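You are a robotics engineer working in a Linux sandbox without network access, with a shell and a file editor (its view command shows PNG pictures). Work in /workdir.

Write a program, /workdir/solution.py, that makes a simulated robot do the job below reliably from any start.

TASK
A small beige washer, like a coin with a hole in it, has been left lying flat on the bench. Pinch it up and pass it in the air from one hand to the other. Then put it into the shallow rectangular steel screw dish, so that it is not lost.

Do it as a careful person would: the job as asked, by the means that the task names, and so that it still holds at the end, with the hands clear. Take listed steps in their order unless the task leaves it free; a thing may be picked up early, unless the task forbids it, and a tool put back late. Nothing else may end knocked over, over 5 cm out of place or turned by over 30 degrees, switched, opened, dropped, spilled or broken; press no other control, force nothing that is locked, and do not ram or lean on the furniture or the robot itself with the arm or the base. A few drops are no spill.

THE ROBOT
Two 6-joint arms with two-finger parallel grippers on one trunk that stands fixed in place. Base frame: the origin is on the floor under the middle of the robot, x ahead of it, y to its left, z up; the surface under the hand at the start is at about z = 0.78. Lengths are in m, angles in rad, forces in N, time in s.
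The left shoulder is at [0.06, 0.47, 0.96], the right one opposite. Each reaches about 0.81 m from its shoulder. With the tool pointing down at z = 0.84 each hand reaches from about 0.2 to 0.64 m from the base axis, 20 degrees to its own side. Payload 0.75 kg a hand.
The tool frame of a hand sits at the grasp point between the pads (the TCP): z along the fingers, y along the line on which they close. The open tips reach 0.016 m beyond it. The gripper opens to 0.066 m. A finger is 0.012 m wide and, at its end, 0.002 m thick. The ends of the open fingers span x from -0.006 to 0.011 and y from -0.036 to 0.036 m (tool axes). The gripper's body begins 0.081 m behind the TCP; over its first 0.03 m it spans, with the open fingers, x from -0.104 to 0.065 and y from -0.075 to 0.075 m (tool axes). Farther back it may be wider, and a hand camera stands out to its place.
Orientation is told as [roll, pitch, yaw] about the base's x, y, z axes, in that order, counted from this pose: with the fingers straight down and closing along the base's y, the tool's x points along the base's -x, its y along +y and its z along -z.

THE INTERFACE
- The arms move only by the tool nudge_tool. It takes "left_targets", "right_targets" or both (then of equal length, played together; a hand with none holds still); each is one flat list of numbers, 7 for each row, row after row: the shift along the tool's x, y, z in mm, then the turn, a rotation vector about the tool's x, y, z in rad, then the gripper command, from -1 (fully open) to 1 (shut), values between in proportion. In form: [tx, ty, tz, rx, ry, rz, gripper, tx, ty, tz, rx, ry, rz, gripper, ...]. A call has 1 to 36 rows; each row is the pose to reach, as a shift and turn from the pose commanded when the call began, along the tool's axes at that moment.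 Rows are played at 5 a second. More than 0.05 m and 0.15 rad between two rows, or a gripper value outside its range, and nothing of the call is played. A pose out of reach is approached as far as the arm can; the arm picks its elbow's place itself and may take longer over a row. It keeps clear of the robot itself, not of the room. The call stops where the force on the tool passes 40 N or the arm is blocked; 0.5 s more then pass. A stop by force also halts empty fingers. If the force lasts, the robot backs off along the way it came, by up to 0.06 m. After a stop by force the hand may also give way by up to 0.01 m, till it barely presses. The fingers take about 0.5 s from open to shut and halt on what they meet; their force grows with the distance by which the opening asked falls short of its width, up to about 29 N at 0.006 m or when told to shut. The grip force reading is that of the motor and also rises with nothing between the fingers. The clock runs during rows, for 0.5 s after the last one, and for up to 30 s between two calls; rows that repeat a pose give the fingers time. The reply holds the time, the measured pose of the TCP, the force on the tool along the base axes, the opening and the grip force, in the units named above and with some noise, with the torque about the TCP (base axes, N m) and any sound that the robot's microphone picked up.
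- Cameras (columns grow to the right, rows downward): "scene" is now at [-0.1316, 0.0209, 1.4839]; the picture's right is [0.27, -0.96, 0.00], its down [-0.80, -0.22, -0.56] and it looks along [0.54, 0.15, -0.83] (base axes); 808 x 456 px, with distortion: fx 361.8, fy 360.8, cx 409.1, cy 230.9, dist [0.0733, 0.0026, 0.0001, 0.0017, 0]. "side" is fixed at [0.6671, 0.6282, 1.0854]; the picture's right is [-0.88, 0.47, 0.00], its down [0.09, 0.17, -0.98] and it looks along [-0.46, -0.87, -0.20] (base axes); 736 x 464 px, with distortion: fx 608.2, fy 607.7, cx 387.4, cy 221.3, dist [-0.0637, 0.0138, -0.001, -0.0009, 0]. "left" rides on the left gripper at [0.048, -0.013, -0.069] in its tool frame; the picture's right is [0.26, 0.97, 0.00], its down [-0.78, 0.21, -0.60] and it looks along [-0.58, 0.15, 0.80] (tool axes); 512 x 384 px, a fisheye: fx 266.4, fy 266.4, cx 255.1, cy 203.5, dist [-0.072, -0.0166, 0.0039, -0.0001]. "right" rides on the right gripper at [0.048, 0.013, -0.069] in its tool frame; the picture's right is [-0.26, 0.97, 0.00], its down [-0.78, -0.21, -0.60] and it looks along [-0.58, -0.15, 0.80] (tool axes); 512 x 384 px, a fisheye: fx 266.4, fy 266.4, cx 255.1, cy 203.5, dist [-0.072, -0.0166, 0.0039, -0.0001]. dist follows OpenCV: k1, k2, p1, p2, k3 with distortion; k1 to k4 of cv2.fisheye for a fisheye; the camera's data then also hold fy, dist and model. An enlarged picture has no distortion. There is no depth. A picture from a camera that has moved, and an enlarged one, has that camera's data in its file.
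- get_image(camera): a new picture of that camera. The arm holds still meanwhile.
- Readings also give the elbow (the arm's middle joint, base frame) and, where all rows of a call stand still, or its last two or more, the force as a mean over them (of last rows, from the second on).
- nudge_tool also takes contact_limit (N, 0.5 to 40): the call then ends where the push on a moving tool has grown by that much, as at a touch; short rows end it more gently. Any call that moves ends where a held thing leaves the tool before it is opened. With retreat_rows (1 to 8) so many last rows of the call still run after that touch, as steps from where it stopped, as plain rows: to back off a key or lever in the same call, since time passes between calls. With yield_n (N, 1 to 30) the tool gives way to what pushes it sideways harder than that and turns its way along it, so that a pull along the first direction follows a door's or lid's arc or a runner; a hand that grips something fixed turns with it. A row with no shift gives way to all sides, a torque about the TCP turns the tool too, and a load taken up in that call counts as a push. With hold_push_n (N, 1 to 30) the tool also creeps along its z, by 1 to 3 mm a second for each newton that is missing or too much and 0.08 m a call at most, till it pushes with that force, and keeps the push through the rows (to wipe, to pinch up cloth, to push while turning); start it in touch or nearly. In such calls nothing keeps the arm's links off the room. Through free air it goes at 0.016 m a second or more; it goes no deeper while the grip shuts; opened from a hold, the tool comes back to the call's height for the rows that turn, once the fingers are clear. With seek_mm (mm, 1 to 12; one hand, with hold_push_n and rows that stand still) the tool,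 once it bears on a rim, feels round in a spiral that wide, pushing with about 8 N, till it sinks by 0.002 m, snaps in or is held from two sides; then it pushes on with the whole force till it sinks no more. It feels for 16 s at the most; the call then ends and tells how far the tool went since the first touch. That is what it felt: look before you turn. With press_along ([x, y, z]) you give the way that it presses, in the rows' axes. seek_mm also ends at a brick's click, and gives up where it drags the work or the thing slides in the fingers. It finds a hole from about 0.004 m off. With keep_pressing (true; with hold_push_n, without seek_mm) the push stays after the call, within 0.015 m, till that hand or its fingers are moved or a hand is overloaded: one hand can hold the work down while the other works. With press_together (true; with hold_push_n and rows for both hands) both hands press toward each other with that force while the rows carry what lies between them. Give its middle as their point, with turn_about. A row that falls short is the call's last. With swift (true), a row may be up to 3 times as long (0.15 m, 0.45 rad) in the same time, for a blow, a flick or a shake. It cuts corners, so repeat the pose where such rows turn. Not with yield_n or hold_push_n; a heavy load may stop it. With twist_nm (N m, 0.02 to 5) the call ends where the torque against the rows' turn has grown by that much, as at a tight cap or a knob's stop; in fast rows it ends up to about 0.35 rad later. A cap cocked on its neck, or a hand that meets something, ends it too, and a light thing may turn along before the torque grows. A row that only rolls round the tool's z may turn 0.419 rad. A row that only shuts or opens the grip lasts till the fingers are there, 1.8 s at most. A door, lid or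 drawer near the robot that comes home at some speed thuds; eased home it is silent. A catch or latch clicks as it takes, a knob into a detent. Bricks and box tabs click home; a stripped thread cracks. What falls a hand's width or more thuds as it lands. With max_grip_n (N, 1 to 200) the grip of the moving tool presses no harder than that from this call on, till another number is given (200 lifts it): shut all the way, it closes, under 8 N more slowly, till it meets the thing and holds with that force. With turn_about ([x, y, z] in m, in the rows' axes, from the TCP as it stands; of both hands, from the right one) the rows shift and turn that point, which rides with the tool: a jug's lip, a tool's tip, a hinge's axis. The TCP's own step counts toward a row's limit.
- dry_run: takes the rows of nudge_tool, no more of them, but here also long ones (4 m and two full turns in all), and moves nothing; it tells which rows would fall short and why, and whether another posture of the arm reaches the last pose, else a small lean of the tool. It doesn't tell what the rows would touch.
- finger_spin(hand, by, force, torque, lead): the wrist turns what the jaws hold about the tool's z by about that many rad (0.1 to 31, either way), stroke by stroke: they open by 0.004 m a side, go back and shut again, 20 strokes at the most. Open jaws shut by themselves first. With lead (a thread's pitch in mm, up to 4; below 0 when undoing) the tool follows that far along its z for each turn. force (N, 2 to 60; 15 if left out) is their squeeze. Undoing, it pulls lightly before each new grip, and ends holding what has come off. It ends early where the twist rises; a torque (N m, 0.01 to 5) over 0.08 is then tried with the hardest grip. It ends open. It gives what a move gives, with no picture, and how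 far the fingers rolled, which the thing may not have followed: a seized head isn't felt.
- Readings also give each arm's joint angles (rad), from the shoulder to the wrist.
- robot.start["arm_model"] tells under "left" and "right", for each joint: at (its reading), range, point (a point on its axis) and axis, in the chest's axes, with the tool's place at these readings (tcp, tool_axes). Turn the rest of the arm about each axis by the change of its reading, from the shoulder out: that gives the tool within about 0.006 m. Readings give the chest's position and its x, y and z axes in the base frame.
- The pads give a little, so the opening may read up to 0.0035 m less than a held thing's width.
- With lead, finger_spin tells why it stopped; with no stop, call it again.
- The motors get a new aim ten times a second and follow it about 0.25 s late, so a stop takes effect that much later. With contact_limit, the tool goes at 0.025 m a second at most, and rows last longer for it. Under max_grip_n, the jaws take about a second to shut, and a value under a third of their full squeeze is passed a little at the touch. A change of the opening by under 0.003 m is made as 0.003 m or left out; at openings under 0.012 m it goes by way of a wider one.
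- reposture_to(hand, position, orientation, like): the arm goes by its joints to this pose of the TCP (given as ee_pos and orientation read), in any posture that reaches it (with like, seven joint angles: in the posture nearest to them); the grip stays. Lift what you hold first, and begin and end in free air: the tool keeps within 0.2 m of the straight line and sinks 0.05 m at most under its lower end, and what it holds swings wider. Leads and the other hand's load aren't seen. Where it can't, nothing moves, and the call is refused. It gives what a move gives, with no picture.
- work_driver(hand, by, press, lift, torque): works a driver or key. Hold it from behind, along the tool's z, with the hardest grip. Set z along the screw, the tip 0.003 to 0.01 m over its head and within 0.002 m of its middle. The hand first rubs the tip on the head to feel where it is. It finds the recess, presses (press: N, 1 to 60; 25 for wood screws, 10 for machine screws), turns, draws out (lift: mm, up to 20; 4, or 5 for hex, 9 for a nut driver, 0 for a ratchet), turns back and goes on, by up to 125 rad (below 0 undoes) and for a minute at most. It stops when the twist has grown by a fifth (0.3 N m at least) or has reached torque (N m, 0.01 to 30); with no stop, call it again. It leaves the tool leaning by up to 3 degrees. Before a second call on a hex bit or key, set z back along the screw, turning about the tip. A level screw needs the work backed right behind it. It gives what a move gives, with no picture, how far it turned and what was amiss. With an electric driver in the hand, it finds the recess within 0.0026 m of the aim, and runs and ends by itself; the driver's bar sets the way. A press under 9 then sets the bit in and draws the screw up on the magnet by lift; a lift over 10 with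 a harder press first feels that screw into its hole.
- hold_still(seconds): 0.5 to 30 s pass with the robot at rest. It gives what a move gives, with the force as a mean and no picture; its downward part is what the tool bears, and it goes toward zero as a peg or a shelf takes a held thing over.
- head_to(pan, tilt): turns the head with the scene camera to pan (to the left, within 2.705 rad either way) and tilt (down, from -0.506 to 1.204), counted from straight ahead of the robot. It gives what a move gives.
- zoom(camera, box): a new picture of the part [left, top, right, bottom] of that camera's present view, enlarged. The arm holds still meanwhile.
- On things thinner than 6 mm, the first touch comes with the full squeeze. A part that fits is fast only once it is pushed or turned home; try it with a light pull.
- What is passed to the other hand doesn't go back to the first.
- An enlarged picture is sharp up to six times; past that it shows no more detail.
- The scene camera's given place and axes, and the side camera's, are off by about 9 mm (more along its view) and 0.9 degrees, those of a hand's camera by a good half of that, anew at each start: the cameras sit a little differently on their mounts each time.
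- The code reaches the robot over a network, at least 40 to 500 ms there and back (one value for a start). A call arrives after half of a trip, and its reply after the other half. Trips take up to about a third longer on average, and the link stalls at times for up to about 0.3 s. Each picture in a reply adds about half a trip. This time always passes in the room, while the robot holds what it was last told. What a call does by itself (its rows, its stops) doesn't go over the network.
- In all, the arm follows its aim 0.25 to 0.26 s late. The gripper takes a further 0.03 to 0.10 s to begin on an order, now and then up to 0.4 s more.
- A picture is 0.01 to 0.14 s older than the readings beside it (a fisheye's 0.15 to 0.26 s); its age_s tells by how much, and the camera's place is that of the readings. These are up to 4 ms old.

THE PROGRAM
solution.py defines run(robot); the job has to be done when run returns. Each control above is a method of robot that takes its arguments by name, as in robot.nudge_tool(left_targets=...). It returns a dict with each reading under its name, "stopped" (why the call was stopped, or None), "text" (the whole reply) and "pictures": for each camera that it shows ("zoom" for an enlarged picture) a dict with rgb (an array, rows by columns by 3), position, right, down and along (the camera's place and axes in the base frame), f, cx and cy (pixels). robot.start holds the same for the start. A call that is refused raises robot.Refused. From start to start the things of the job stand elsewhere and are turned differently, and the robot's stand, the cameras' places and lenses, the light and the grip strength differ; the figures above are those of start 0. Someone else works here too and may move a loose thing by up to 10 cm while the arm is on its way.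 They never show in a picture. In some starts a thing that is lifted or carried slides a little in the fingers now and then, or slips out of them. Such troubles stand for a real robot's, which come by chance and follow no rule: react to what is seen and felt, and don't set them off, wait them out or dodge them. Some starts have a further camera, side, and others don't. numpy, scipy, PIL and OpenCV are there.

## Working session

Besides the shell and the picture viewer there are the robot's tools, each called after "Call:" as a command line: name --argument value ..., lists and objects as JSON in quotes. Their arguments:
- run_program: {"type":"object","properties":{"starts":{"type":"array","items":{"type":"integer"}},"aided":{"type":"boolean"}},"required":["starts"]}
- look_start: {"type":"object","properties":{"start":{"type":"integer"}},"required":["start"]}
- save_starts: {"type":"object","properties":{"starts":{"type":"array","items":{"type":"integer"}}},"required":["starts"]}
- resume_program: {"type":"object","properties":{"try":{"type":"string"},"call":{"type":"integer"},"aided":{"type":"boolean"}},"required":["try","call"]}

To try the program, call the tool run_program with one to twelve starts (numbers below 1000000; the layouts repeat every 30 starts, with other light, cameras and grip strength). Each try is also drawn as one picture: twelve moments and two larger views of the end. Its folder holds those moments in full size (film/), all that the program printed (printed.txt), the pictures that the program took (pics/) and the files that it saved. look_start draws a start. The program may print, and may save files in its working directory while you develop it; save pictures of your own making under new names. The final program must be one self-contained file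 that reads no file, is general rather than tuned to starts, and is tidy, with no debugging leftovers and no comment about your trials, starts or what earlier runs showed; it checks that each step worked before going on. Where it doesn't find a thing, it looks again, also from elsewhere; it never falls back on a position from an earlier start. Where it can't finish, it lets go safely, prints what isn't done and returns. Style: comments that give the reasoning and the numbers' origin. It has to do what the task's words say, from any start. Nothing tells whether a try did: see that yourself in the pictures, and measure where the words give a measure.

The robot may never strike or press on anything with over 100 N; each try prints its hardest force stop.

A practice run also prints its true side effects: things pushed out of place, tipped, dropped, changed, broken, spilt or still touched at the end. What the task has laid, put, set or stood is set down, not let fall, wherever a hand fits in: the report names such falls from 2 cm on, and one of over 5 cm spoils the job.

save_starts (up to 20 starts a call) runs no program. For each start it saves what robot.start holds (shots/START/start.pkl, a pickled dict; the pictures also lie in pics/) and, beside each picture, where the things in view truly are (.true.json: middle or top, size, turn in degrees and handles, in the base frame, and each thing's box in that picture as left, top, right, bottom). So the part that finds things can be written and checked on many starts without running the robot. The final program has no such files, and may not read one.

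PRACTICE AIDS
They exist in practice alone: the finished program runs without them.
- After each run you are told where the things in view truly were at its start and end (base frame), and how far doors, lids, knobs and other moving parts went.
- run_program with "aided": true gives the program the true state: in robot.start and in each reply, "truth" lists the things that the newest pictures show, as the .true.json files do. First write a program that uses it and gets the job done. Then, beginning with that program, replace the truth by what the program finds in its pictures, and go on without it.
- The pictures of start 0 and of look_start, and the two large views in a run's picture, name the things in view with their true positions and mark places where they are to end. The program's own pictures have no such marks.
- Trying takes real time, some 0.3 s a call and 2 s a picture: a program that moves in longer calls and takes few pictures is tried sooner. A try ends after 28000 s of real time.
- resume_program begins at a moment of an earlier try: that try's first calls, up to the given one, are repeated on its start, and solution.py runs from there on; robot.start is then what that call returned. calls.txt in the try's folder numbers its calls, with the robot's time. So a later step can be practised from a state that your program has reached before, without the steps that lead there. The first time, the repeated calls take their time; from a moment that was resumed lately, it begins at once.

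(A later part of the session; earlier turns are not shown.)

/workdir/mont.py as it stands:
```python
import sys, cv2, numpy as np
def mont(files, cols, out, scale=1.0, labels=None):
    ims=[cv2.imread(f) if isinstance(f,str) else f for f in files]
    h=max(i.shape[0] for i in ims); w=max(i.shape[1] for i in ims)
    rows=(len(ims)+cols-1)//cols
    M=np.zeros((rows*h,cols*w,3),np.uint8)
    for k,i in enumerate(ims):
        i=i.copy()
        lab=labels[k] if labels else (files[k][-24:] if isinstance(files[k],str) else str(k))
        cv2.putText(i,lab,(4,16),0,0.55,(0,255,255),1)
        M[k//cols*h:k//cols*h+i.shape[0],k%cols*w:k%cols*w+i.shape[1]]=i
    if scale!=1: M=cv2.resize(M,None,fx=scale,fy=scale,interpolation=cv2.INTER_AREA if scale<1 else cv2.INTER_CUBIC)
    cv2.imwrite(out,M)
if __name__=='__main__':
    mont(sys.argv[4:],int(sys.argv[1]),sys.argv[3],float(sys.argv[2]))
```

View /workdir/v/a.png

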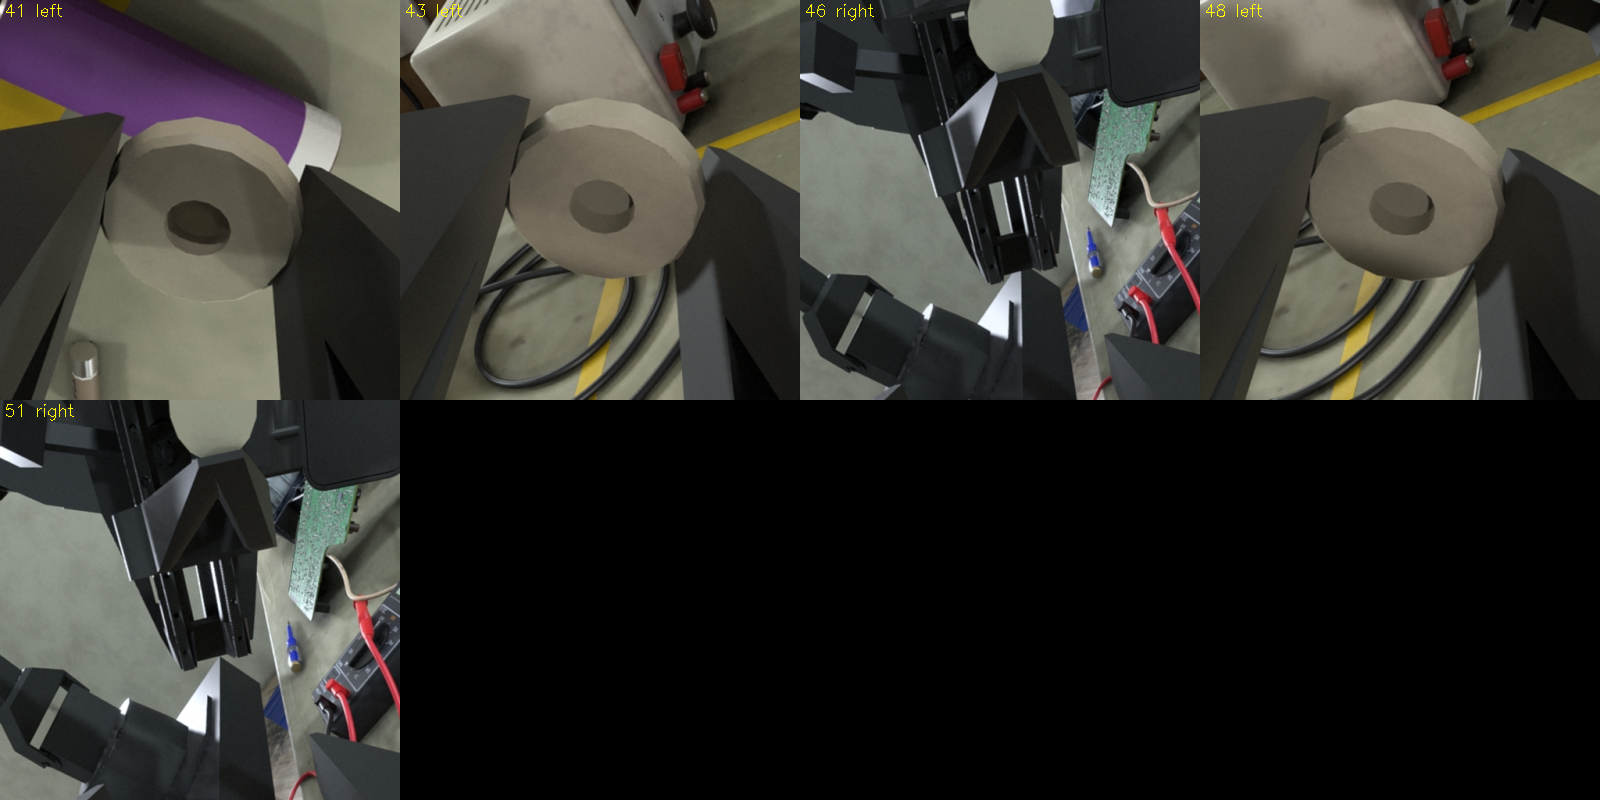

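```bash
cd /workdir && ls && cat build.sh dev.py lib.py && wc -l src/* && cat src/10_base.py src/20_tips.py
```

```text
a1.py
a2.py
a3.py
a4.py
a5.py
build.sh
camX.pkl
dev.py
e1.py
e2.py
e3.py
e4.py
kin.py
ld.py
lib.py
m1.py
mont.py
pics
runs
sheet.py
shots
solution.py
src
start0
summ.py
t1.py
t_dish.py
t_kin.py
t_ring.py
t_tips.py
v
vis0.py
xlib.py
#!/bin/bash
# build.sh [final]
cd /workdir
if [ "$1" = final ]; then cat src/[0-9]*.py | grep -v '#dbg$' > solution.py; else cat src/[0-9]*.py dev.py > solution.py; fi
python3 -c "import ast;ast.parse(open('solution.py').read())" && wc -l solution.py

# ---- development wrapper ----
import pickle, traceback, time
_out = []
_rob = [None]
def dbg(*a):
    with np.printoptions(precision=3 if any(isinstance(x,(list,tuple)) for x in a) else 2, suppress=True, linewidth=250, legacy='1.25'):
        _out.append('[%d] ' % len(_rob[0].log) + ' '.join('%.4g' % x if isinstance(x, (float, np.floating)) else str(x) for x in a))
_cases = []
def case(kind, *a): _cases.append((len(_rob[0].log), kind, a))
class Logged:
    def __init__(s, r): s.r = r; s.start = r.start; s.Refused = r.Refused; s.log = []
    def __getattr__(s, n):
        def f(**k):
            o = getattr(s.r, n)(**k); s.log.append((n, '', k, o)); return o
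        return f
_run = run
def run(robot):
    r = _rob[0] = Logged(robot); t = time.process_time()
    try: _run(r)
    except Exception:
        _out.append(traceback.format_exc()); print(_out[-1][-300:])
    finally:
        dbg('cpu', time.process_time() - t)
        open('dbg.txt', 'w').write('\n'.join(_out) + '\n'); pickle.dump(r.log, open('log.pkl', 'wb')); pickle.dump(_cases, open('cases.pkl', 'wb')); pickle.dump(robot.start, open('start.pkl', 'wb'))
import pickle,time,sys,glob,os
VERB=[False]
def dbg(*a):
    if VERB[0]: print(*a)
def case(*a): pass
for f in sorted(glob.glob('/workdir/src/[0-9]*.py')): exec(compile(open(f).read(),f,'exec'))
from mont import mont
np.set_printoptions(linewidth=220,suppress=True,precision=2)
def load(run,n): return pickle.load(open(f'/workdir/runs/{run}/{n}.pkl','rb'))
def picture(log,i): return list(log[i-1][3]['pictures'].values())[0]
def overlay(v,size=320):
    D=DEBUG; c=D['pose'][0]; u=v.project(c); k=int(14*MM*v.focal[0]/np.linalg.norm(c-v.position)); s=size/(2*k)
    im=cv2.getRectSubPix(np.ascontiguousarray(v.picture['rgb'][...,::-1]),(2*k,2*k),(float(u[0]),float(u[1]))); im=cv2.resize(im,(size,size))
    for rr,m in zip(D['rays'],D['mis']):
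        for p,e in zip(v.project(v.position+rr),m): cv2.circle(im,tuple(int(a) for a in np.round((p-u+k)*s-0.5)),1,(0,255,0) if abs(e)<0.12e-3 else (0,0,255),-1)
    return im
  168 src/10_base.py
   74 src/20_tips.py
  120 src/30_washer.py
   65 src/40_dish.py
  227 src/50_hand.py
  124 src/60_plan.py
  275 src/70_job.py
 1053 total
from itertools import product

import cv2
import numpy as np
from scipy import ndimage
from scipy.optimize import least_squares
from scipy.signal import fftconvolve
from scipy.spatial.transform import Rotation

DEBUG = {}  #dbg
MM = 1e-3
UP = np.array([0.0, 0.0, 1.0])
SIDE = {"left": 1.0, "right": -1.0}

# ---- The robot (task sheet; finger outline measured in enlarged pictures) ----
BENCH_Z = 0.78
FULL_OPENING = 66 * MM
FINGERS_DOWN = np.diag([-1.0, 1.0, -1.0])   # the tool's axes at roll = pitch = yaw = 0
TIP = np.array([2.5, 0.0, 16.0]) * MM       # midway between the fingers' ends, tool axes
TIP_HALF_WIDTH = 5.0 * MM                   # a finger ends in a flat edge 10 mm long ...
TIP_THICKNESS = 1.6 * MM                    # ... and this thick

# ---- The things (measured in enlarged pictures) ----
WASHER_RADIUS = 9.0 * MM
WASHER_THICKNESS = 3.0 * MM
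HOLE_RADIUS = 2.88 * MM
# The edges round its rim, each as mean radius and depth behind the face that is looked at.
# One face is chamfered and shows the hole; the other looks like a plain disc.
HOLED_FACE = np.array([[8.23, 0.0], [8.885, 0.65]]) * MM
PLAIN_FACE = np.array([[8.885, 0.0], [8.885, 2.35]]) * MM
DISH_SIZE = np.array([100.0, 70.0]) * MM    # over the rim
DISH_CORNER = 11 * MM
DISH_HEIGHT = 14 * MM
DISH_FLOOR = 3 * MM                         # of the floor above the bench

# The part of the bench that either hand can reach.
SEARCH_MIDDLE = np.array([0.45, 0.0, BENCH_Z])
SEARCH_HALF_SIZE = np.array([0.24, 0.34])

FIRST_LOOK = 110 * MM       # clear of things even if the head's estimate is 35 mm out
STAND_OFF = 60 * MM         # the same for the hands, each of which may be 20 mm out
PICKING_OPENING = 31 * MM   # 6.5 mm to spare on either side
TAKING_OPENING = 40 * MM    # passes outside the giving fingers, wherever they are
TAKING_DEPTH = 7.5 * MM     # of the washer's near face behind the taking fingertips


class Setback(Exception):
    """A step didn't work; the text tells why."""


# --------------------------------------------------------------------------
# Geometry and cameras
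# --------------------------------------------------------------------------

def unit(v):
    v = np.asarray(v, float)
    return v / np.linalg.norm(v, axis=-1, keepdims=True)


def turn(rotvec):
    return cv2.Rodrigues(np.asarray(rotvec, float))[0]


def rotvec_of(R):
    return Rotation.from_matrix(R).as_rotvec()


def turn_between(a, b):
    """The smallest rotation that takes direction a to direction b."""
    axis = np.cross(a, b)
    sine = np.linalg.norm(axis)
    return turn(axis / max(sine, 1e-12) * np.arctan2(sine, a @ b))


def frame(z, x):
    """Axes (as columns) with this z, and with x as near to the given one as can be."""
    z = unit(z)
    x = unit(x - z * (z @ x))
    return np.column_stack([x, np.cross(z, x), z])


def heading(angle):
    angle = np.asarray(angle, float)
    return np.stack([np.cos(angle), np.sin(angle), np.zeros_like(angle)], -1)


class View:
    """A picture with its camera, placed in whichever frame the caller works in."""

    def __init__(self, picture, position=None, axes=None):
        self.picture = picture
        self.rgb = np.asarray(picture["rgb"], np.float32)
        self.size = np.array(self.rgb.shape[1::-1])
        self.focal = np.array([picture["f"], picture.get("fy", picture["f"])])
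        self.centre = np.array([picture["cx"], picture["cy"]])
        if position is None:
            position = picture["position"]
            axes = frame(picture["along"], np.asarray(picture["right"], float))
        self.position, self.axes = np.asarray(position, float), axes

    def placed(self, position, axes):
        return View(self.picture, position, axes)

    def project(self, points):
        """Pixels of points, with OpenCV's lens models where the picture has distortion."""
        seen = (points - self.position) @ self.axes
        xy = seen[..., :2] / np.maximum(seen[..., 2:], 1e-4)
        k = self.picture.get("dist")
        if k is not None:
            r2 = np.sum(xy ** 2, -1, keepdims=True) + 1e-12
            if self.picture.get("model") == "fisheye":
                angle = np.arctan(np.sqrt(r2))
                xy = xy * angle / np.sqrt(r2) * np.polyval([*k[::-1], 1.0], angle ** 2)
            else:   # the tangential terms are under half a pixel
                xy = xy * np.polyval([k[4], k[1], k[0], 1.0], r2)
        return xy * self.focal + self.centre

    def shows(self, pixels, margin=1):
        return np.all((pixels >= margin) & (pixels < self.size - 1 - margin), -1)

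    def smoothed(self, sigma):
        return cv2.GaussianBlur(self.rgb, (0, 0), sigma)


def sample(image, pixels):
    """The image's values at pixels of any shape."""
    at = [pixels[..., 1], pixels[..., 0]]
    if image.ndim == 2:
        return ndimage.map_coordinates(image, at, order=1, mode="nearest")
    return np.stack([sample(image[..., c], pixels) for c in range(image.shape[2])], -1)


class Plan:
    """A view redrawn square-on to a plane, so that things there have their true size and shape."""

    def __init__(self, view, middle, axes, half_size, pitch):
        self.axes, self.pitch = axes, pitch
        half = np.round(np.broadcast_to(half_size, 2) / pitch).astype(int)
        self.origin = middle - axes[:, :2] @ half * pitch
        columns, rows = np.meshgrid(np.arange(2 * half[0] + 1), np.arange(2 * half[1] + 1))
        pixels = view.project(self.point(np.stack([columns, rows], -1))).astype(np.float32)
        self.valid = view.shows(pixels)
        # Smooth as much as the redrawing shrinks, so that grain averages out.
        shrink = pitch * view.focal[0] / np.linalg.norm(middle - view.position)
        self.rgb = cv2.remap(view.smoothed(max(0.4, 0.4 * shrink)), pixels, None,
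                             cv2.INTER_LINEAR, borderMode=cv2.BORDER_REPLICATE)
        self.grey = self.rgb.mean(-1)

    def point(self, cells):
        return self.origin + np.asarray(cells) * self.pitch @ self.axes[:, :2].T

    def cell(self, points):
        return (points - self.origin) @ self.axes[:, :2] / self.pitch


def peaks(score, spacing, count):
    """Cells (column, row) of the highest local maxima, best first."""
    rows, columns = np.nonzero((score == ndimage.maximum_filter(score, spacing)) & (score > 0))
    best = np.argsort(-score[rows, columns])[:count]
    return np.column_stack([columns[best], rows[best]])


def peak_position(values, index):
    """Where each row's peak at index lies between the samples, by a parabola."""
    index = np.clip(index, 1, values.shape[1] - 2)
    before, at, after = (values[np.arange(len(index)), index + i] for i in (-1, 0, 1))
    return index + np.clip(0.5 * (before - after) / np.minimum(before - 2 * at + after, -1e-9), -1, 1)


# --------------------------------------------------------------------------
# Seeing the fingertips
# --------------------------------------------------------------------------

def camera_mount(hand):
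    """Place and axes of a hand's camera in its tool frame, as the task sheet gives them."""
    s = SIDE[hand]
    return (np.array([48.0, -13.0 * s, -69.5]) * MM,
            frame([-0.577, 0.153 * s, 0.802], np.array([0.256 * s, 0.967, 0.0])))


def fingertip_outline(opening):
    """Points on the last 12 mm of the fingers' outline as their camera sees it, with tangents."""
    points, tangents = [], []
    for s in (1, -1):
        far = TIP + [-TIP_HALF_WIDTH, s * opening / 2, 0]
        near = TIP + [TIP_HALF_WIDTH, s * opening / 2, 0]
        outer = near + [0, s * TIP_THICKNESS, 0]
        corners = [far + 12 * MM * np.array([-0.334, s * 0.09, -1]), far, near, outer,
                   outer + 12 * MM * np.array([0.192, s * 0.45, -1])]
        for a, b, count in zip(corners, corners[1:], (12, 10, 2, 12)):
            for t in np.arange(1, count + 1) / (count + 1):
                points.append(a + (b - a) * t)
                tangents.append(s * unit(b - a))
    return np.array(points), np.array(tangents)


def outline_in(view, points, tangents):
    """An outline's pixels, and there its outward normals."""
    pixels = view.project(points)
    along = unit(view.project(points + 0.1 * MM * tangents) - pixels)
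    return pixels, np.stack([along[..., 1], -along[..., 0]], -1)


def locate_camera(view, opening):
    """The camera's true place and axes in the tool frame, from the dark fingertips in its picture.

    view stands at the nominal mount. Returns None unless both fingers' outlines fit.
    """
    points, tangents = fingertip_outline(opening)
    grey = view.smoothed(0.8).mean(-1)
    # Coarse: the mount is off by up to 15 mm across the view and 30 mm along it. Both fingers
    # have to stand out, and one bright edge mustn't outweigh the rest, hence log and clip.
    log = np.log(grey + 10)
    across = np.arange(-15.4, 15.5, 0.7) * MM
    best, shift = -1.0, None
    for depth in np.arange(-30, 30.1, 1.5) * MM:
        shifts = np.stack(np.meshgrid(across, across, [depth]), -1).reshape(-1, 3) @ view.axes.T
        pixels, normals = outline_in(view, points[::2] - shifts[:, None], tangents[::2])
        step = np.clip(sample(log, pixels + 4 * normals) - sample(log, pixels - 4 * normals), -0.5, 0.5)
        score = step.reshape(len(shifts), 2, -1).mean(2).min(1)
        if score.max() > best:
            best, shift = score.max(), shifts[score.argmax()]

    def moved(x):
        return view.placed(view.position + x[:3] * MM, turn(x[3:] * MM) @ view.axes)

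    x = np.r_[shift / MM, 0, 0, 0]
    for reach in (8, 4, 3):
        pixels, normals = outline_in(moved(x), points, tangents)
        offsets = np.arange(-reach, reach + 0.1, 0.25)
        rise = np.gradient(sample(grey, pixels[:, None] + normals[:, None] * offsets[:, None]), axis=1)
        edges = pixels + normals * offsets[rise.argmax(1)][:, None]
        usable = view.shows(edges, reach) & (rise.max(1) > 0.5)

        def misfit(x):
            return np.sum((moved(x).project(points) - edges) * normals, 1) * usable

        # The mount's axes are off by about 9 mrad; edges are good to half a pixel.
        x = least_squares(lambda x: np.r_[misfit(x) / 0.5, x[3:] / 9], x, loss="soft_l1").x
    fitting = (usable & (np.abs(misfit(x)) < 1.2)).reshape(2, -1).mean(1)
    return (moved(x).position, moved(x).axes) if fitting.min() > 0.6 else None
```

```bash
cd /workdir && cat src/30_washer.py src/40_dish.py
```

```text
# --------------------------------------------------------------------------
# Seeing the washer
# --------------------------------------------------------------------------

def axes_about(normal):
    return frame(normal, np.eye(3)[np.argmin(np.abs(normal))])


def ring_candidates(plan, count):
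    """Places in a plan that look like the washer, best first, with their scores.

    The washer is hardly brighter than the bench, and darker than the dish. What sets it
    apart is an even face that differs both from its hole and from what surrounds it.
    """
    log = np.log(cv2.GaussianBlur(plan.grey, (0, 0), 0.45 * MM / plan.pitch) + 10)

    def around(radius):
        for dx, dy, _ in heading(np.arange(12) * np.pi / 6) * radius * MM / plan.pitch:
            yield cv2.warpAffine(log, np.float32([[1, 0, dx], [0, 1, dy]]), log.shape[::-1],
                                 borderMode=cv2.BORDER_REPLICATE)

    def departure(radius, most):
        return sum(np.minimum(np.abs(ring - face), most) for ring in around(radius)) / 12

    face = sum(around(5.6)) / 12
    rim, uneven = departure(10.3, 0.2), departure(4.8, 1) + departure(6.5, 1)
    hole = departure(1.5, 0.4)
    found = []
    for holed, score in ((True, np.sqrt(hole * rim) - uneven), (False, rim - uneven - hole)):
        for cell in peaks(score * plan.valid, int(WASHER_RADIUS / plan.pitch), count):
            found.append((score[cell[1], cell[0]], plan.point(cell), holed))
    return sorted(found, key=lambda candidate: -candidate[0])[:count]


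def circle_guess(view, centre, normal, radii, doubt):
    """Where, within `doubt` of the centre, edges run best along circles of these radii.

    Only the edges' direction counts, since the fingers' shadows fall across the washer.
    """
    plan = Plan(view, centre, axes_about(normal), WASHER_RADIUS + 2 * MM + 1.3 * doubt, 0.3 * MM)
    down, right = np.gradient(cv2.GaussianBlur(plan.grey, (0, 0), 0.7))
    slope = right + 1j * down
    edges = slope ** 2 / (np.abs(slope) ** 2 + (4 * np.median(np.abs(slope[plan.valid])) + 0.1) ** 2) * plan.valid
    offsets = np.arange(-40, 41) * plan.pitch
    spokes = offsets + 1j * offsets[:, None]
    most = doubt / np.linalg.norm(centre - view.position)
    best = (-1.0, None)
    for scale in np.linspace(1 - most, 1 + most, 2 * int(most / 0.025) + 3):
        rings = [np.exp(-((np.abs(spokes) - scale * radius) / plan.pitch) ** 2) for radius in radii]
        kernel = sum(ring / ring.sum() for ring in rings) * np.exp(-2j * np.angle(spokes))
        score = fftconvolve(edges, kernel, "same").real
        row, column = np.unravel_index(score.argmax(), score.shape)
        if score[row, column] > best[0]:
            best = (score[row, column], view.position + (plan.point([column, row]) - view.position) / scale)
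    dbg('   guess', best[0] / len(radii), (best[1] - centre) * 1e3)  #dbg
    return best[1]


def spoke_edges(view, image, centre, normal):
    """Rays through the edges that 72 spokes from the centre cross: the hole's, and the rim's."""
    radii = np.arange(1.5, 11.0, 0.04) * MM
    spokes = heading(np.arange(72) * np.pi / 36) @ axes_about(normal).T
    profiles = sample(image, view.project(centre + spokes[:, None] * radii[:, None]))
    change = np.linalg.norm(np.gradient(profiles, axis=1), axis=2)
    grain = np.median(change[:, (radii > 4.5 * MM) & (radii < 6.8 * MM)])
    sharp = ndimage.white_tophat(change, size=(1, 17))   # most shadows have soft edges
    edge = (change == ndimage.maximum_filter1d(change, 7, axis=1)) & (sharp > 3.5 * grain)
    edge[:, [0, -1]] = False
    in_hole = change * (radii < 4.5 * MM)
    rays = []
    for chosen in (edge & (in_hole > 0.4 * in_hole.max(1, keepdims=True)), edge & (radii > 7.2 * MM)):
        spoke, index = np.nonzero(chosen)
        radius = np.interp(peak_position(change[spoke], index), np.arange(len(radii)), radii)
        rays.append(centre + spokes[spoke] * radius[:, None] - view.position)
    return rays


def fit_washer(view, centre, normal, doubt, holed):
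    """Centre and normal of the washer's face, near those expected; None if it isn't there.

    The ring's size tells its distance to about 0.5 mm, and its ellipse the normal to a degree.
    """
    circles = HOLED_FACE if holed else PLAIN_FACE
    centre = circle_guess(view, centre, normal, [circles[0, 0]] + [HOLE_RADIUS] * holed, doubt)
    distance = np.linalg.norm(centre - view.position)
    image = view.smoothed(max(0.7, 0.08 * MM * view.focal[0] / distance))
    across = axes_about(normal)[:, :2]

    def pose(x):
        return centre + x[:3] * MM, unit(normal + across @ x[3:])

    def off_circle(x, rays, radius, depth):
        c, n = pose(x)
        c = c - view.position - depth * n
        reach = np.linalg.norm(rays * (c @ n / (rays @ n))[:, None] - c, axis=1)
        # Reckoned at the guess's distance, or a nearer ring would always fit better.
        return (reach - radius) * distance / np.linalg.norm(c)

    def misfits(x):
        face, behind = (off_circle(x, rim, *circle) for circle in circles)
        shows = (face > 0) & (np.abs(behind) < face)   # the edge behind only shows outside the face
        return off_circle(x, hole, HOLE_RADIUS, 0.0)[:len(hole) * holed], np.where(shows, behind, face)

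    # Each stage: how far off (mm) edges of the hole and of the rim still count, and how far the
    # normal may stray. The hole's strong edge comes first; it tells the chamfer's two apart.
    stages = ([(0.3, 100, 0.012), (0.05, 100, 0.012)] if holed else [(100, 0.25, 0.02)]) + [(0.05, 0.15, 0.06), (0.05, 0.08, 0.06)]
    x = np.zeros(5)
    for hole_slack, rim_slack, lean in stages:
        hole, rim = spoke_edges(view, image, *pose(x))

        def residuals(x):
            on_hole, on_rim = misfits(x)
            return np.r_[on_hole / (hole_slack * MM), on_rim / (rim_slack * MM), x[:3] / 5, x[3:] / lean]

        x = least_squares(residuals, x, loss="cauchy", x_scale="jac").x
    on_hole, on_rim = (np.sum(np.abs(misfit) < 0.12 * MM) for misfit in misfits(x))
    dbg('   fit', on_hole, on_rim, x)  #dbg
    DEBUG.update(pose=pose(x), rays=(hole[:len(hole) * holed], rim), mis=misfits(x), n=(on_hole, on_rim))  #dbg
    return pose(x) if on_hole >= 30 * holed and on_rim >= 40 else None

# --------------------------------------------------------------------------
# Seeing the dish and what else stands on the bench
# --------------------------------------------------------------------------

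def find_dish(view, middle, half_size, headings, rises=(0.0,)):
    """The middle of the dish's rim and its long side's heading, or None.

    Looks in the level planes that lie by `rises` above `middle`, for four straight edges
    as far apart as the rim's. Polished steel has no colour of its own to go by.
    """
    pitch = 1.5 * MM
    straight = np.round((DISH_SIZE - 2 * DISH_CORNER) / pitch).astype(int)
    apart = np.round((DISH_SIZE / 2 - 1 * MM) / pitch).astype(int)
    best = (0.0, None, None)
    for rise in rises:
        for angle in headings:
            plan = Plan(view, middle + rise * UP, frame(UP, heading(angle)), half_size, pitch)
            slopes = np.abs(np.gradient(np.log(plan.grey + 10)))
            sides = []
            for axis in (0, 1):
                edge = np.clip(slopes[axis] - 2 * slopes[1 - axis], 0, 0.1) * plan.valid / 0.1
                edge = ndimage.uniform_filter1d(ndimage.uniform_filter1d(edge, 3, axis), straight[axis], 1 - axis)
                sides += [np.roll(edge, s * apart[1 - axis], axis) for s in (1, -1)]
            score = np.prod(np.array(sides) + 0.05, 0) ** 0.25
            row, column = np.unravel_index(score.argmax(), score.shape)
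            if score[row, column] > best[0]:
                best = (score[row, column], plan.point([column, row]), angle)
    return best


class Obstacles:
    """What stands on the bench, as the head sees it: low things, and tall ones."""

    LOW, TALL = 16 * MM, 180 * MM   # batteries, leads, pliers and the dish; the fume fan

    def __init__(self, view, dish, dish_heading, washer):
        self.plan = plan = Plan(view, SEARCH_MIDDLE, np.eye(3), SEARCH_HALF_SIZE, 2 * MM)
        log = np.log(plan.rgb + 10)
        log -= np.median(log[plan.valid], 0)
        brightness = log.mean(-1)
        tint = log - brightness[..., None]
        tape = tint[..., 2] < -0.12
        tape &= np.abs(tint[..., 0] - tint[..., 1]) < -0.7 * tint[..., 2]
        thing = ((np.abs(brightness) > 0.6) | (np.linalg.norm(tint, axis=-1) > 0.13)) & ~tape
        # The dark strip before the bench's front edge lies below the top.
        front = int(np.median((ndimage.binary_opening(~thing & plan.valid, iterations=3)).argmax(1)))
        thing[:, :front + 4] = False
        rows, columns = np.indices(thing.shape)
        points = plan.point(np.stack([columns, rows], -1))
        thing &= plan.valid & (np.linalg.norm((points - washer)[..., :2], axis=-1) > 14 * MM)
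        off_dish = np.abs((points - dish) @ frame(UP, heading(dish_heading)))[..., :2] - DISH_SIZE / 2
        thing &= off_dish.max(-1) > 12 * MM
        # One picture tells no height, so whatever is over 4 cm across counts as tall.
        tall = ndimage.binary_opening(ndimage.binary_closing(thing, iterations=2), np.ones((20, 20)))
        low = thing | (np.abs(off_dish.max(-1) + 2 * MM) < 2 * MM)
        self.masks = low, tall
        self.distances = [ndimage.distance_transform_edt(~mask) * plan.pitch if mask.any()
                          else np.ones(mask.shape) for mask in (low, tall)]

    def gaps(self, points):
        """Each point's distance from the low things and from the tall ones."""
        cells, height = self.plan.cell(points), points[..., 2] - BENCH_Z
        return [np.hypot(sample(distance, cells), np.maximum(height - top, 0))
                for distance, top in zip(self.distances, (self.LOW, self.TALL))]
```

```bash
cd /workdir && cat src/50_hand.py src/60_plan.py
```

```text
# --------------------------------------------------------------------------
# One arm with its fingers and camera
# --------------------------------------------------------------------------

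WAIST, SHOULDER, ELBOW, ROLL, PITCH, SPIN = range(6)


def lifted(q, angle):
    """A posture raised from the shoulder: about 6 mm for each 0.01 rad, and always within reach."""
    return None if q is None else q - angle * np.eye(6)[SHOULDER]


def zoom(robot, camera, view, points):
    """An enlarged picture of the part of a view that holds these points."""
    pixels = view.project(np.asarray(points))
    box = np.clip(np.r_[pixels.min(0), pixels.max(0)], 0, np.tile(view.size, 2)).astype(int)
    if min(box[2:] - box[:2]) < 16:
        raise Setback("what was to be looked at is out of the camera's view")
    return robot.zoom(camera=camera, box=box.tolist())["pictures"]["zoom"]


def square_about(view, point, half_size):
    """Corners of a square round a point, facing the camera."""
    corners = np.array([[1, 1, 0], [1, -1, 0], [-1, 1, 0], [-1, -1, 0]]) * half_size
    return point + corners @ frame(point - view.position, view.axes[:, 0]).T


class Hand:
    """Moves one arm joint by joint, since that is where its friction sits."""

    TURNING = [0, 1, 3, 4, 5, 6]   # of the seven angles read, the third is fixed
    # Where each joint comes to rest, less its aim, after turning down and after turning up
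    # (rad, measured). The shoulder's 45 mrad are 25 mm at the tool.
    LAG = np.array([[3, 33, 11, 6, 7, 4], [-3, -12, -4, -6, -7, -4]]) * 1e-3

    def __init__(self, robot, readings, name):
        self.robot, self.readings, self.name = robot, readings, name
        model = robot.start["arm_model"][name]
        chest = np.array(robot.start["chest axes"]).T
        origin = np.array(robot.start["chest position"])
        self.zero = np.array(model["at"])[self.TURNING]
        self.limits = np.array(model["range"])[self.TURNING].T
        self.pivots = np.array(model["point"])[self.TURNING] @ chest.T + origin
        self.hinges = unit(np.array(model["axis"])[self.TURNING] @ chest.T)
        tool = chest @ np.array(model["tool_axes"]).T
        self.tcp, self.tool = chest @ model["tcp"] + origin, frame(tool[:, 2], tool[:, 0])
        self.wrist = (self.pivots[PITCH] - self.tcp) @ self.tool
        self.body = body_points(name)
        self.aim = self.zero.copy()
        self.lag = self.LAG.copy()
        self.grip = -1.0
        self.skew = np.eye(3)   # the tool's true axes in those that are read
        self.mount = None       # the camera's place and axes in the tool frame, once measured

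    # ---- Kinematics ----

    def forward(self, q, point=(0, 0, 0)):
        """A point of the tool, the tool's axes and their Jacobian, and the joints' places."""
        R, shift, hinges, pivots = np.eye(3), np.zeros(3), [], []
        for hinge, pivot, angle in zip(self.hinges, self.pivots, q - self.zero):
            hinges.append(R @ hinge)
            pivots.append(R @ pivot + shift)
            R = R @ turn(hinge * angle)
            shift = pivots[-1] - R @ pivot
        axes = R @ self.tool
        place = R @ self.tcp + shift + axes @ point
        return place, axes, np.vstack([np.cross(hinges, place - pivots).T, np.transpose(hinges)]), pivots

    def posture(self, position, axes):
        """Joint angles for a tool pose, elbow up and wrist bent the usual way; None if out of reach."""
        axes = axes @ self.skew.T
        wrist = position + axes @ self.wrist
        q = self.zero.copy()
        for _ in range(60):
            place, now, jacobian, _ = self.forward(q, self.wrist)
            error = np.r_[wrist - place, rotvec_of(axes @ now.T)]
            if np.abs(error).max() < 1e-6:
                break
            q += np.clip(np.linalg.solve(jacobian.T @ jacobian + 1e-6 * np.eye(6), jacobian.T @ error), -0.4, 0.4)
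        else:
            return None
        if np.sin(q[PITCH]) < 0:
            q[ROLL:] = q[ROLL] + np.pi, -q[PITCH], q[SPIN] + np.pi
        q = (q + np.pi) % (2 * np.pi) - np.pi
        return q if self.leeway(q) > 0.05 else None

    def leeway(self, q):
        return min(np.min(q - self.limits[0]), np.min(self.limits[1] - q))

    def stretch(self, position, axes):
        """The wrist's distance from the shoulder; the straight arm spans 0.606 m."""
        return np.linalg.norm(position + axes @ self.wrist - self.pivots[SHOULDER], axis=-1)

    # ---- Readings ----

    @property
    def opening(self):
        return self.readings[self.name + "_opening"]

    def read_pose(self):
        orientation = Rotation.from_euler("xyz", self.readings[self.name + "_orientation"])
        return np.array(self.readings[self.name + "_ee_pos"]), orientation.as_matrix() @ FINGERS_DOWN

    def pose(self):
        position, axes = self.read_pose()
        return position, axes @ self.skew

    def joints(self):
        """The joint angles; they are read in steps of 1.5 mrad, so the TCP's reading refines them."""
        q = np.array(self.readings[self.name + "_joint angles"])[self.TURNING]
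        place, _, jacobian, _ = self.forward(q)
        return q + np.linalg.pinv(jacobian[:3], 0.02) @ (self.read_pose()[0] - place)

    # ---- Moving ----

    def play(self, corners, pace=25 * MM, pause=1):
        """Takes the joints' aim along straight stretches through these corners."""
        aims = [self.aim]
        for corner in corners:
            start = aims[-1]
            motion = np.abs([self.forward(q)[2] @ (corner - start) for q in (start, (start + corner) / 2, corner)])
            # A row may be 50 mm and 0.15 rad long.
            steps = int(max(np.linalg.norm(motion[:, :3], axis=1).max() / pace,
                            np.linalg.norm(motion[:, 3:], axis=1).max() / 0.12)) + 1
            aims += list(np.linspace(start, corner, steps + 1)[1:])
        aims = aims[1:] + aims[-1:] * pause
        for first in range(0, len(aims), 36):
            position, axes = self.forward(self.aim)[:2]
            rows = [np.r_[(p - position) @ axes / MM, rotvec_of(axes.T @ R), self.grip]
                    for p, R, _, _ in map(self.forward, aims[first:first + 36])]
            reply = self.robot.nudge_tool(**{self.name + "_targets": np.ravel(rows).tolist()})
            self.readings.update(reply)
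            self.aim = aims[first + len(rows) - 1]
            if reply["stopped"] or np.abs(self.joints() - self.aim).max() > 0.15:
                dbg('STOP', reply['text'], self.joints() - self.aim)  #dbg
                self.retake_aim()
                raise Setback(f"the {self.name} arm was stopped: {reply['stopped'] or 'it fell short'}")

    def retake_aim(self):
        """After a stop the aim is unknown; a move to a given pose, a little higher, sets it anew."""
        self.aim = lifted(self.joints(), 0.06)
        position, axes = self.forward(self.aim)[:2]
        orientation = Rotation.from_matrix(axes @ FINGERS_DOWN).as_euler("xyz")
        try:
            self.readings.update(self.robot.reposture_to(
                hand=self.name, position=position.tolist(), orientation=orientation.tolist(),
                like=np.insert(self.aim, 2, 0.0).tolist()))
        except self.robot.Refused:
            self.aim = self.joints() - self.lag.mean(0)

    def move(self, *postures, joints=range(6), pace=25 * MM, touching=False):
        """Takes joints through these postures, aiming past each by their lag. The others keep their aim."""
        at, corners = self.joints(), [self.aim]
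        for goal in postures:
            if goal is None:
                raise Setback(f"the {self.name} arm can't reach where it has to go")
            moving = np.isin(range(6), joints) & (np.abs(goal - at) > 0.002)
            way = (goal > at).astype(int), range(6)
            # The slack is taken up first, so that all joints set off together.
            corners += [np.where(moving, q - self.lag[way], corners[-1]) for q in (at, goal)]
            slid, at = moving & (np.abs(goal - at) > 0.012), np.where(moving, goal, at)
        self.play(corners[1:], pace)
        if not touching:   # the lag changes with the posture; a joint that slid tells its present one
            seen = np.clip(self.joints() - self.aim, self.LAG[way] - 0.015, self.LAG[way] + 0.015)
            self.lag[way] += 0.7 * slid * (seen - self.lag[way])
        dbg('  move', self.name, 'err mrad', (self.joints() - goal) * 1e3 * moving, 'tip', (self.forward(self.joints(), TIP)[0] - self.forward(goal, TIP)[0]) * 1e3, 'F', self.readings[self.name + '_wrist_force'])  #dbg

    def trim(self, goal, joints, senses=1.0):
        """A small correction. A joint at rest sticks and then jumps by 10 mrad, so it takes a run-up."""
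        self.move(goal - 0.022 * senses, goal, joints=joints)

    def lift(self, angle):
        self.move(lifted(self.joints(), angle), joints=[SHOULDER], pace=12 * MM)

    def steered(self, point, target, joints):
        """The posture in which a tool point is at the target, by turning three joints only."""
        q = self.joints()
        for _ in range(3):
            place, _, jacobian, _ = self.forward(q, self.skew @ point)
            q[joints] += np.linalg.solve(jacobian[:3, joints], target - place)
        return q

    def set_opening(self, width):
        self.grip = 1 - 2 * width / FULL_OPENING
        self.play([], pause=3)

    def holds_washer(self):
        """Shut on the 18 mm washer, the pads give by up to 3.5 mm; shut on nothing, they read 0."""
        return self.grip == 1 and 12 * MM < self.opening < 20 * MM

    # ---- Looking ----

    def measure_mount(self):
        """Finds the camera's true place from the fingertips, twice over. They need a light background."""
        nominal = camera_mount(self.name)
        whole, mounts = View(self.robot.start["pictures"][self.name], *nominal), []
        for opening in (TAKING_OPENING, PICKING_OPENING):
            self.set_opening(opening)
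            picture = zoom(self.robot, self.name, whole, square_about(whole, TIP, opening / 2 + 25 * MM))
            mounts.append(locate_camera(View(picture, *nominal), self.opening))
            dbg(' mount', self.name, mounts[-1] and ((mounts[-1][0] - nominal[0]) @ nominal[1] * 1e3, (TIP - mounts[-1][0]) @ mounts[-1][1] * 1e3))  #dbg
            if mounts[-1] is None:
                return
        tips = [(TIP - place) @ axes for place, axes in mounts]
        if np.linalg.norm(tips[0] - tips[1]) < 2 * MM:
            self.mount = mounts[1][0] + mounts[1][1] @ (tips[1] - tips[0]) / 2, mounts[1][1]

    def camera(self):
        """The camera's place and axes in the base frame, such that it sees the fingertips truly."""
        (position, axes), (place, facing) = self.pose(), self.mount
        return position + axes @ place, axes @ facing

    def look(self):
        return View(self.robot.get_image(camera=self.name)["pictures"][self.name], *self.camera())

    def look_closely(self, point, half_size):
        whole = View(self.robot.start["pictures"][self.name], *self.camera())
        return View(zoom(self.robot, self.name, whole, square_about(whole, point, half_size)), *self.camera())

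    def measure_washer(self, centre, normal, doubt, holed):
        """Centre and normal of the washer's face, if it is within `doubt` of where it's expected."""
        view = self.look_closely(centre, WASHER_RADIUS + 3 * MM + doubt)
        case('washer', view.position, view.axes, centre, normal, doubt, holed)  #dbg
        found = fit_washer(view, centre, normal, doubt, holed)
        dbg('   seen', found and ((found[0] - self.pose()[0]) @ self.pose()[1] * 1e3, np.degrees(found[1] @ self.pose()[1])))  #dbg
        return found

# --------------------------------------------------------------------------
# Choosing postures and ways
# --------------------------------------------------------------------------

def finger_points(opening):
    """Points on the corners of the fingers, which widen by 18 degrees and thicken by 25."""
    return np.array([TIP + [sx * min(TIP_HALF_WIDTH + 0.33 * back, 25 * MM), sy * (opening / 2 + out), -back]
                     for back in np.array([0, 7, 14, 25, 40, 60, 80]) * MM
                     for out in (0, min(TIP_THICKNESS + 0.45 * back, 25 * MM))
                     for sx in (-1, 0, 1) for sy in (-1, 1)])


def body_points(name):
    """Points on the rest of the hand: its camera, its rails, the bracket opposite and the wrist."""
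    boxes = [((0, 65), (0, -28 * SIDE[name]), (-100, -55)), ((-30, 30), (-75, 75), (-125, -81)),
             ((-104, 0), (-30, 30), (-140, -81)), ((-35, 35), (-35, 35), (-235, -125))]
    return np.concatenate([np.stack(np.meshgrid(*(np.linspace(*span, 4) for span in box)), -1).reshape(-1, 3)
                           for box in boxes]) * MM


def shortfall(value, wanted, scale):
    return (max(wanted - value, 0.0) / scale) ** 2


def crowding(hand, q, opening, obstacles):
    """A cost for how near the arm comes to things; 0 with room to spare, 10 at about a touch.

    The fingertips are steered by sight and need little room. The rest of the arm is
    up to 20 mm from where it is read.
    """
    position, axes, _, pivots = hand.forward(q)
    axes = axes @ hand.skew
    fingers, body = (position + points @ axes.T for points in (finger_points(opening), hand.body))
    forearm = np.linspace(pivots[ELBOW], pivots[PITCH], 10)
    (fingers_low, fingers_tall), (body_low, body_tall), (_, forearm_tall) = (
        [gap.min() for gap in obstacles.gaps(points)] for points in (fingers, body, forearm))
    return (shortfall(fingers_low, 9 * MM, 3 * MM)
            + shortfall(min(body_low, body[:, 2].min() - BENCH_Z), 28 * MM, 8 * MM)
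            + shortfall(min(fingers_tall, body_tall, forearm_tall - 30 * MM), 45 * MM, 13 * MM))


class Reach:
    """A way to hold the hand down at the bench: turned by yaw, leaning about the closing line."""

    def __init__(self, yaw, lean):
        self.lean = lean
        self.axes = turn(yaw * UP) @ FINGERS_DOWN @ turn([0, lean, 0])
        # A leaning finger stands on a corner, and only the pad next to that reaches the washer.
        side = -1.0 if lean > 0 else 1.0
        inward = 1.2 * MM + (TIP_HALF_WIDTH - 1.2 * MM) * max(0.0, 1 - abs(lean) / np.radians(22))
        # The point of the tool that is to stand on the bench, under the washer's middle.
        self.foot = TIP + [side * TIP_HALF_WIDTH, 0, 0] - side * inward * turn([0, -lean, 0])[:, 0]

    def position(self, spot, back=0.0):
        """The TCP's place with the foot on the spot, or drawn back from it along the fingers."""
        return spot - self.axes @ (self.foot + [0, 0, back])


def choose_reach(hand, spot, obstacles):
    """The easiest Reach to a spot on the bench, and its cost."""
    best = (np.inf, None)
    for lean in np.radians([0, -5, 5, -10, 10, -15, 15, -20, 20, -25, 25, -30, 30, -35, -40]):
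        # With the camera's side up it sees the washer square-on, and tells its tilt less well.
        leaning = (lean / np.radians(12 if lean > 0 else 18)) ** 2
        for yaw in np.radians(np.arange(0, 360, 15)):
            reach = Reach(yaw, lean)
            positions = [reach.position(spot, back) for back in (0, FIRST_LOOK)]
            # Near full stretch the arm is at its softest, and there is no room to correct.
            cost = leaning + shortfall(-max(hand.stretch(p, reach.axes) for p in positions), -0.55, 0.017)
            if cost >= best[0]:
                continue
            postures = [hand.posture(p, reach.axes) for p in positions]
            if any(q is None for q in postures):
                continue
            for q in postures:
                cost += crowding(hand, q, PICKING_OPENING, obstacles) + shortfall(hand.leeway(q), 0.4, 0.2)
            cost += 0.05 * postures[0][SPIN] ** 2
            if cost < best[0]:
                best = (cost, reach)
    return best


def travel(hand, goal, obstacles, pace=25 * MM):
    """Moves to a posture, lifted from the shoulder on the way by as little as keeps it clear."""
    if goal is None:
        raise Setback(f"the {hand.name} arm can't reach where it has to go")
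    start, ways = hand.joints(), []
    for lift in (0.0, 0.1, 0.2, 0.35, 0.5):
        via = [lifted(q, lift) for q in (start, goal)] if lift else []
        corners = [start, *via, goal]
        path = np.concatenate([np.linspace(a, b, 9)[1:] for a, b in zip(corners, corners[1:])])
        sinking = max(shortfall(hand.forward(q, TIP)[0][2], BENCH_Z + 40 * MM, 10 * MM) for q in path[:-1])
        ways.append((max(crowding(hand, q, hand.opening, obstacles) for q in path) + sinking + lift, via))
    hand.move(*min(ways, key=lambda way: way[0])[1], goal, pace=pace)


def choose_meeting(giver, taker, held, normal, obstacles):
    """Where the hands meet: the giver's posture there, and the taker's axes.

    They meet tip to tip along the washer's axis, their closing lines at right angles, so
    that each has two free sides of the rim. `held` and `normal` tell where the washer
    is in the giver's tool frame. Lower is better, in case it slips.
    """
    best = (np.inf, None, None)
    for height, y, slant, roll in product((0.14, 0.19, 0.25), (0.0, 0.06, 0.12), (0.0, 0.4), (-1, 1)):
        place = np.array([0.37, y, BENCH_Z + height])
        toward_taker = turn(-slant * UP) @ [0, -SIDE[giver.name], 0]
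        aside = np.cross(UP, toward_taker)
        # Both cameras look from above, one from either side.
        giver_axes = frame(toward_taker, UP + roll * aside) @ frame(-normal, np.eye(3)[0]).T
        taker_axes = frame(-toward_taker, UP - roll * aside)
        postures = [(giver, giver.posture(place - giver_axes @ held, giver_axes))]
        postures += [(taker, taker.posture(place - taker_axes @ (TIP + [0, 0, back]), taker_axes))
                     for back in (0, STAND_OFF)]
        if any(q is None for _, q in postures):
            continue
        cost = 8 * height + 0.3 * slant + sum(
            crowding(hand, q, TAKING_OPENING, obstacles) + shortfall(hand.leeway(q), 0.4, 0.2)
            + shortfall(q[PITCH], 0.7, 0.2) for hand, q in postures)
        if cost < best[0]:
            best = (cost, postures[0][1], taker_axes)
            dbg('   meeting', cost, height, y, slant, roll)  #dbg
    return best[1:]
```

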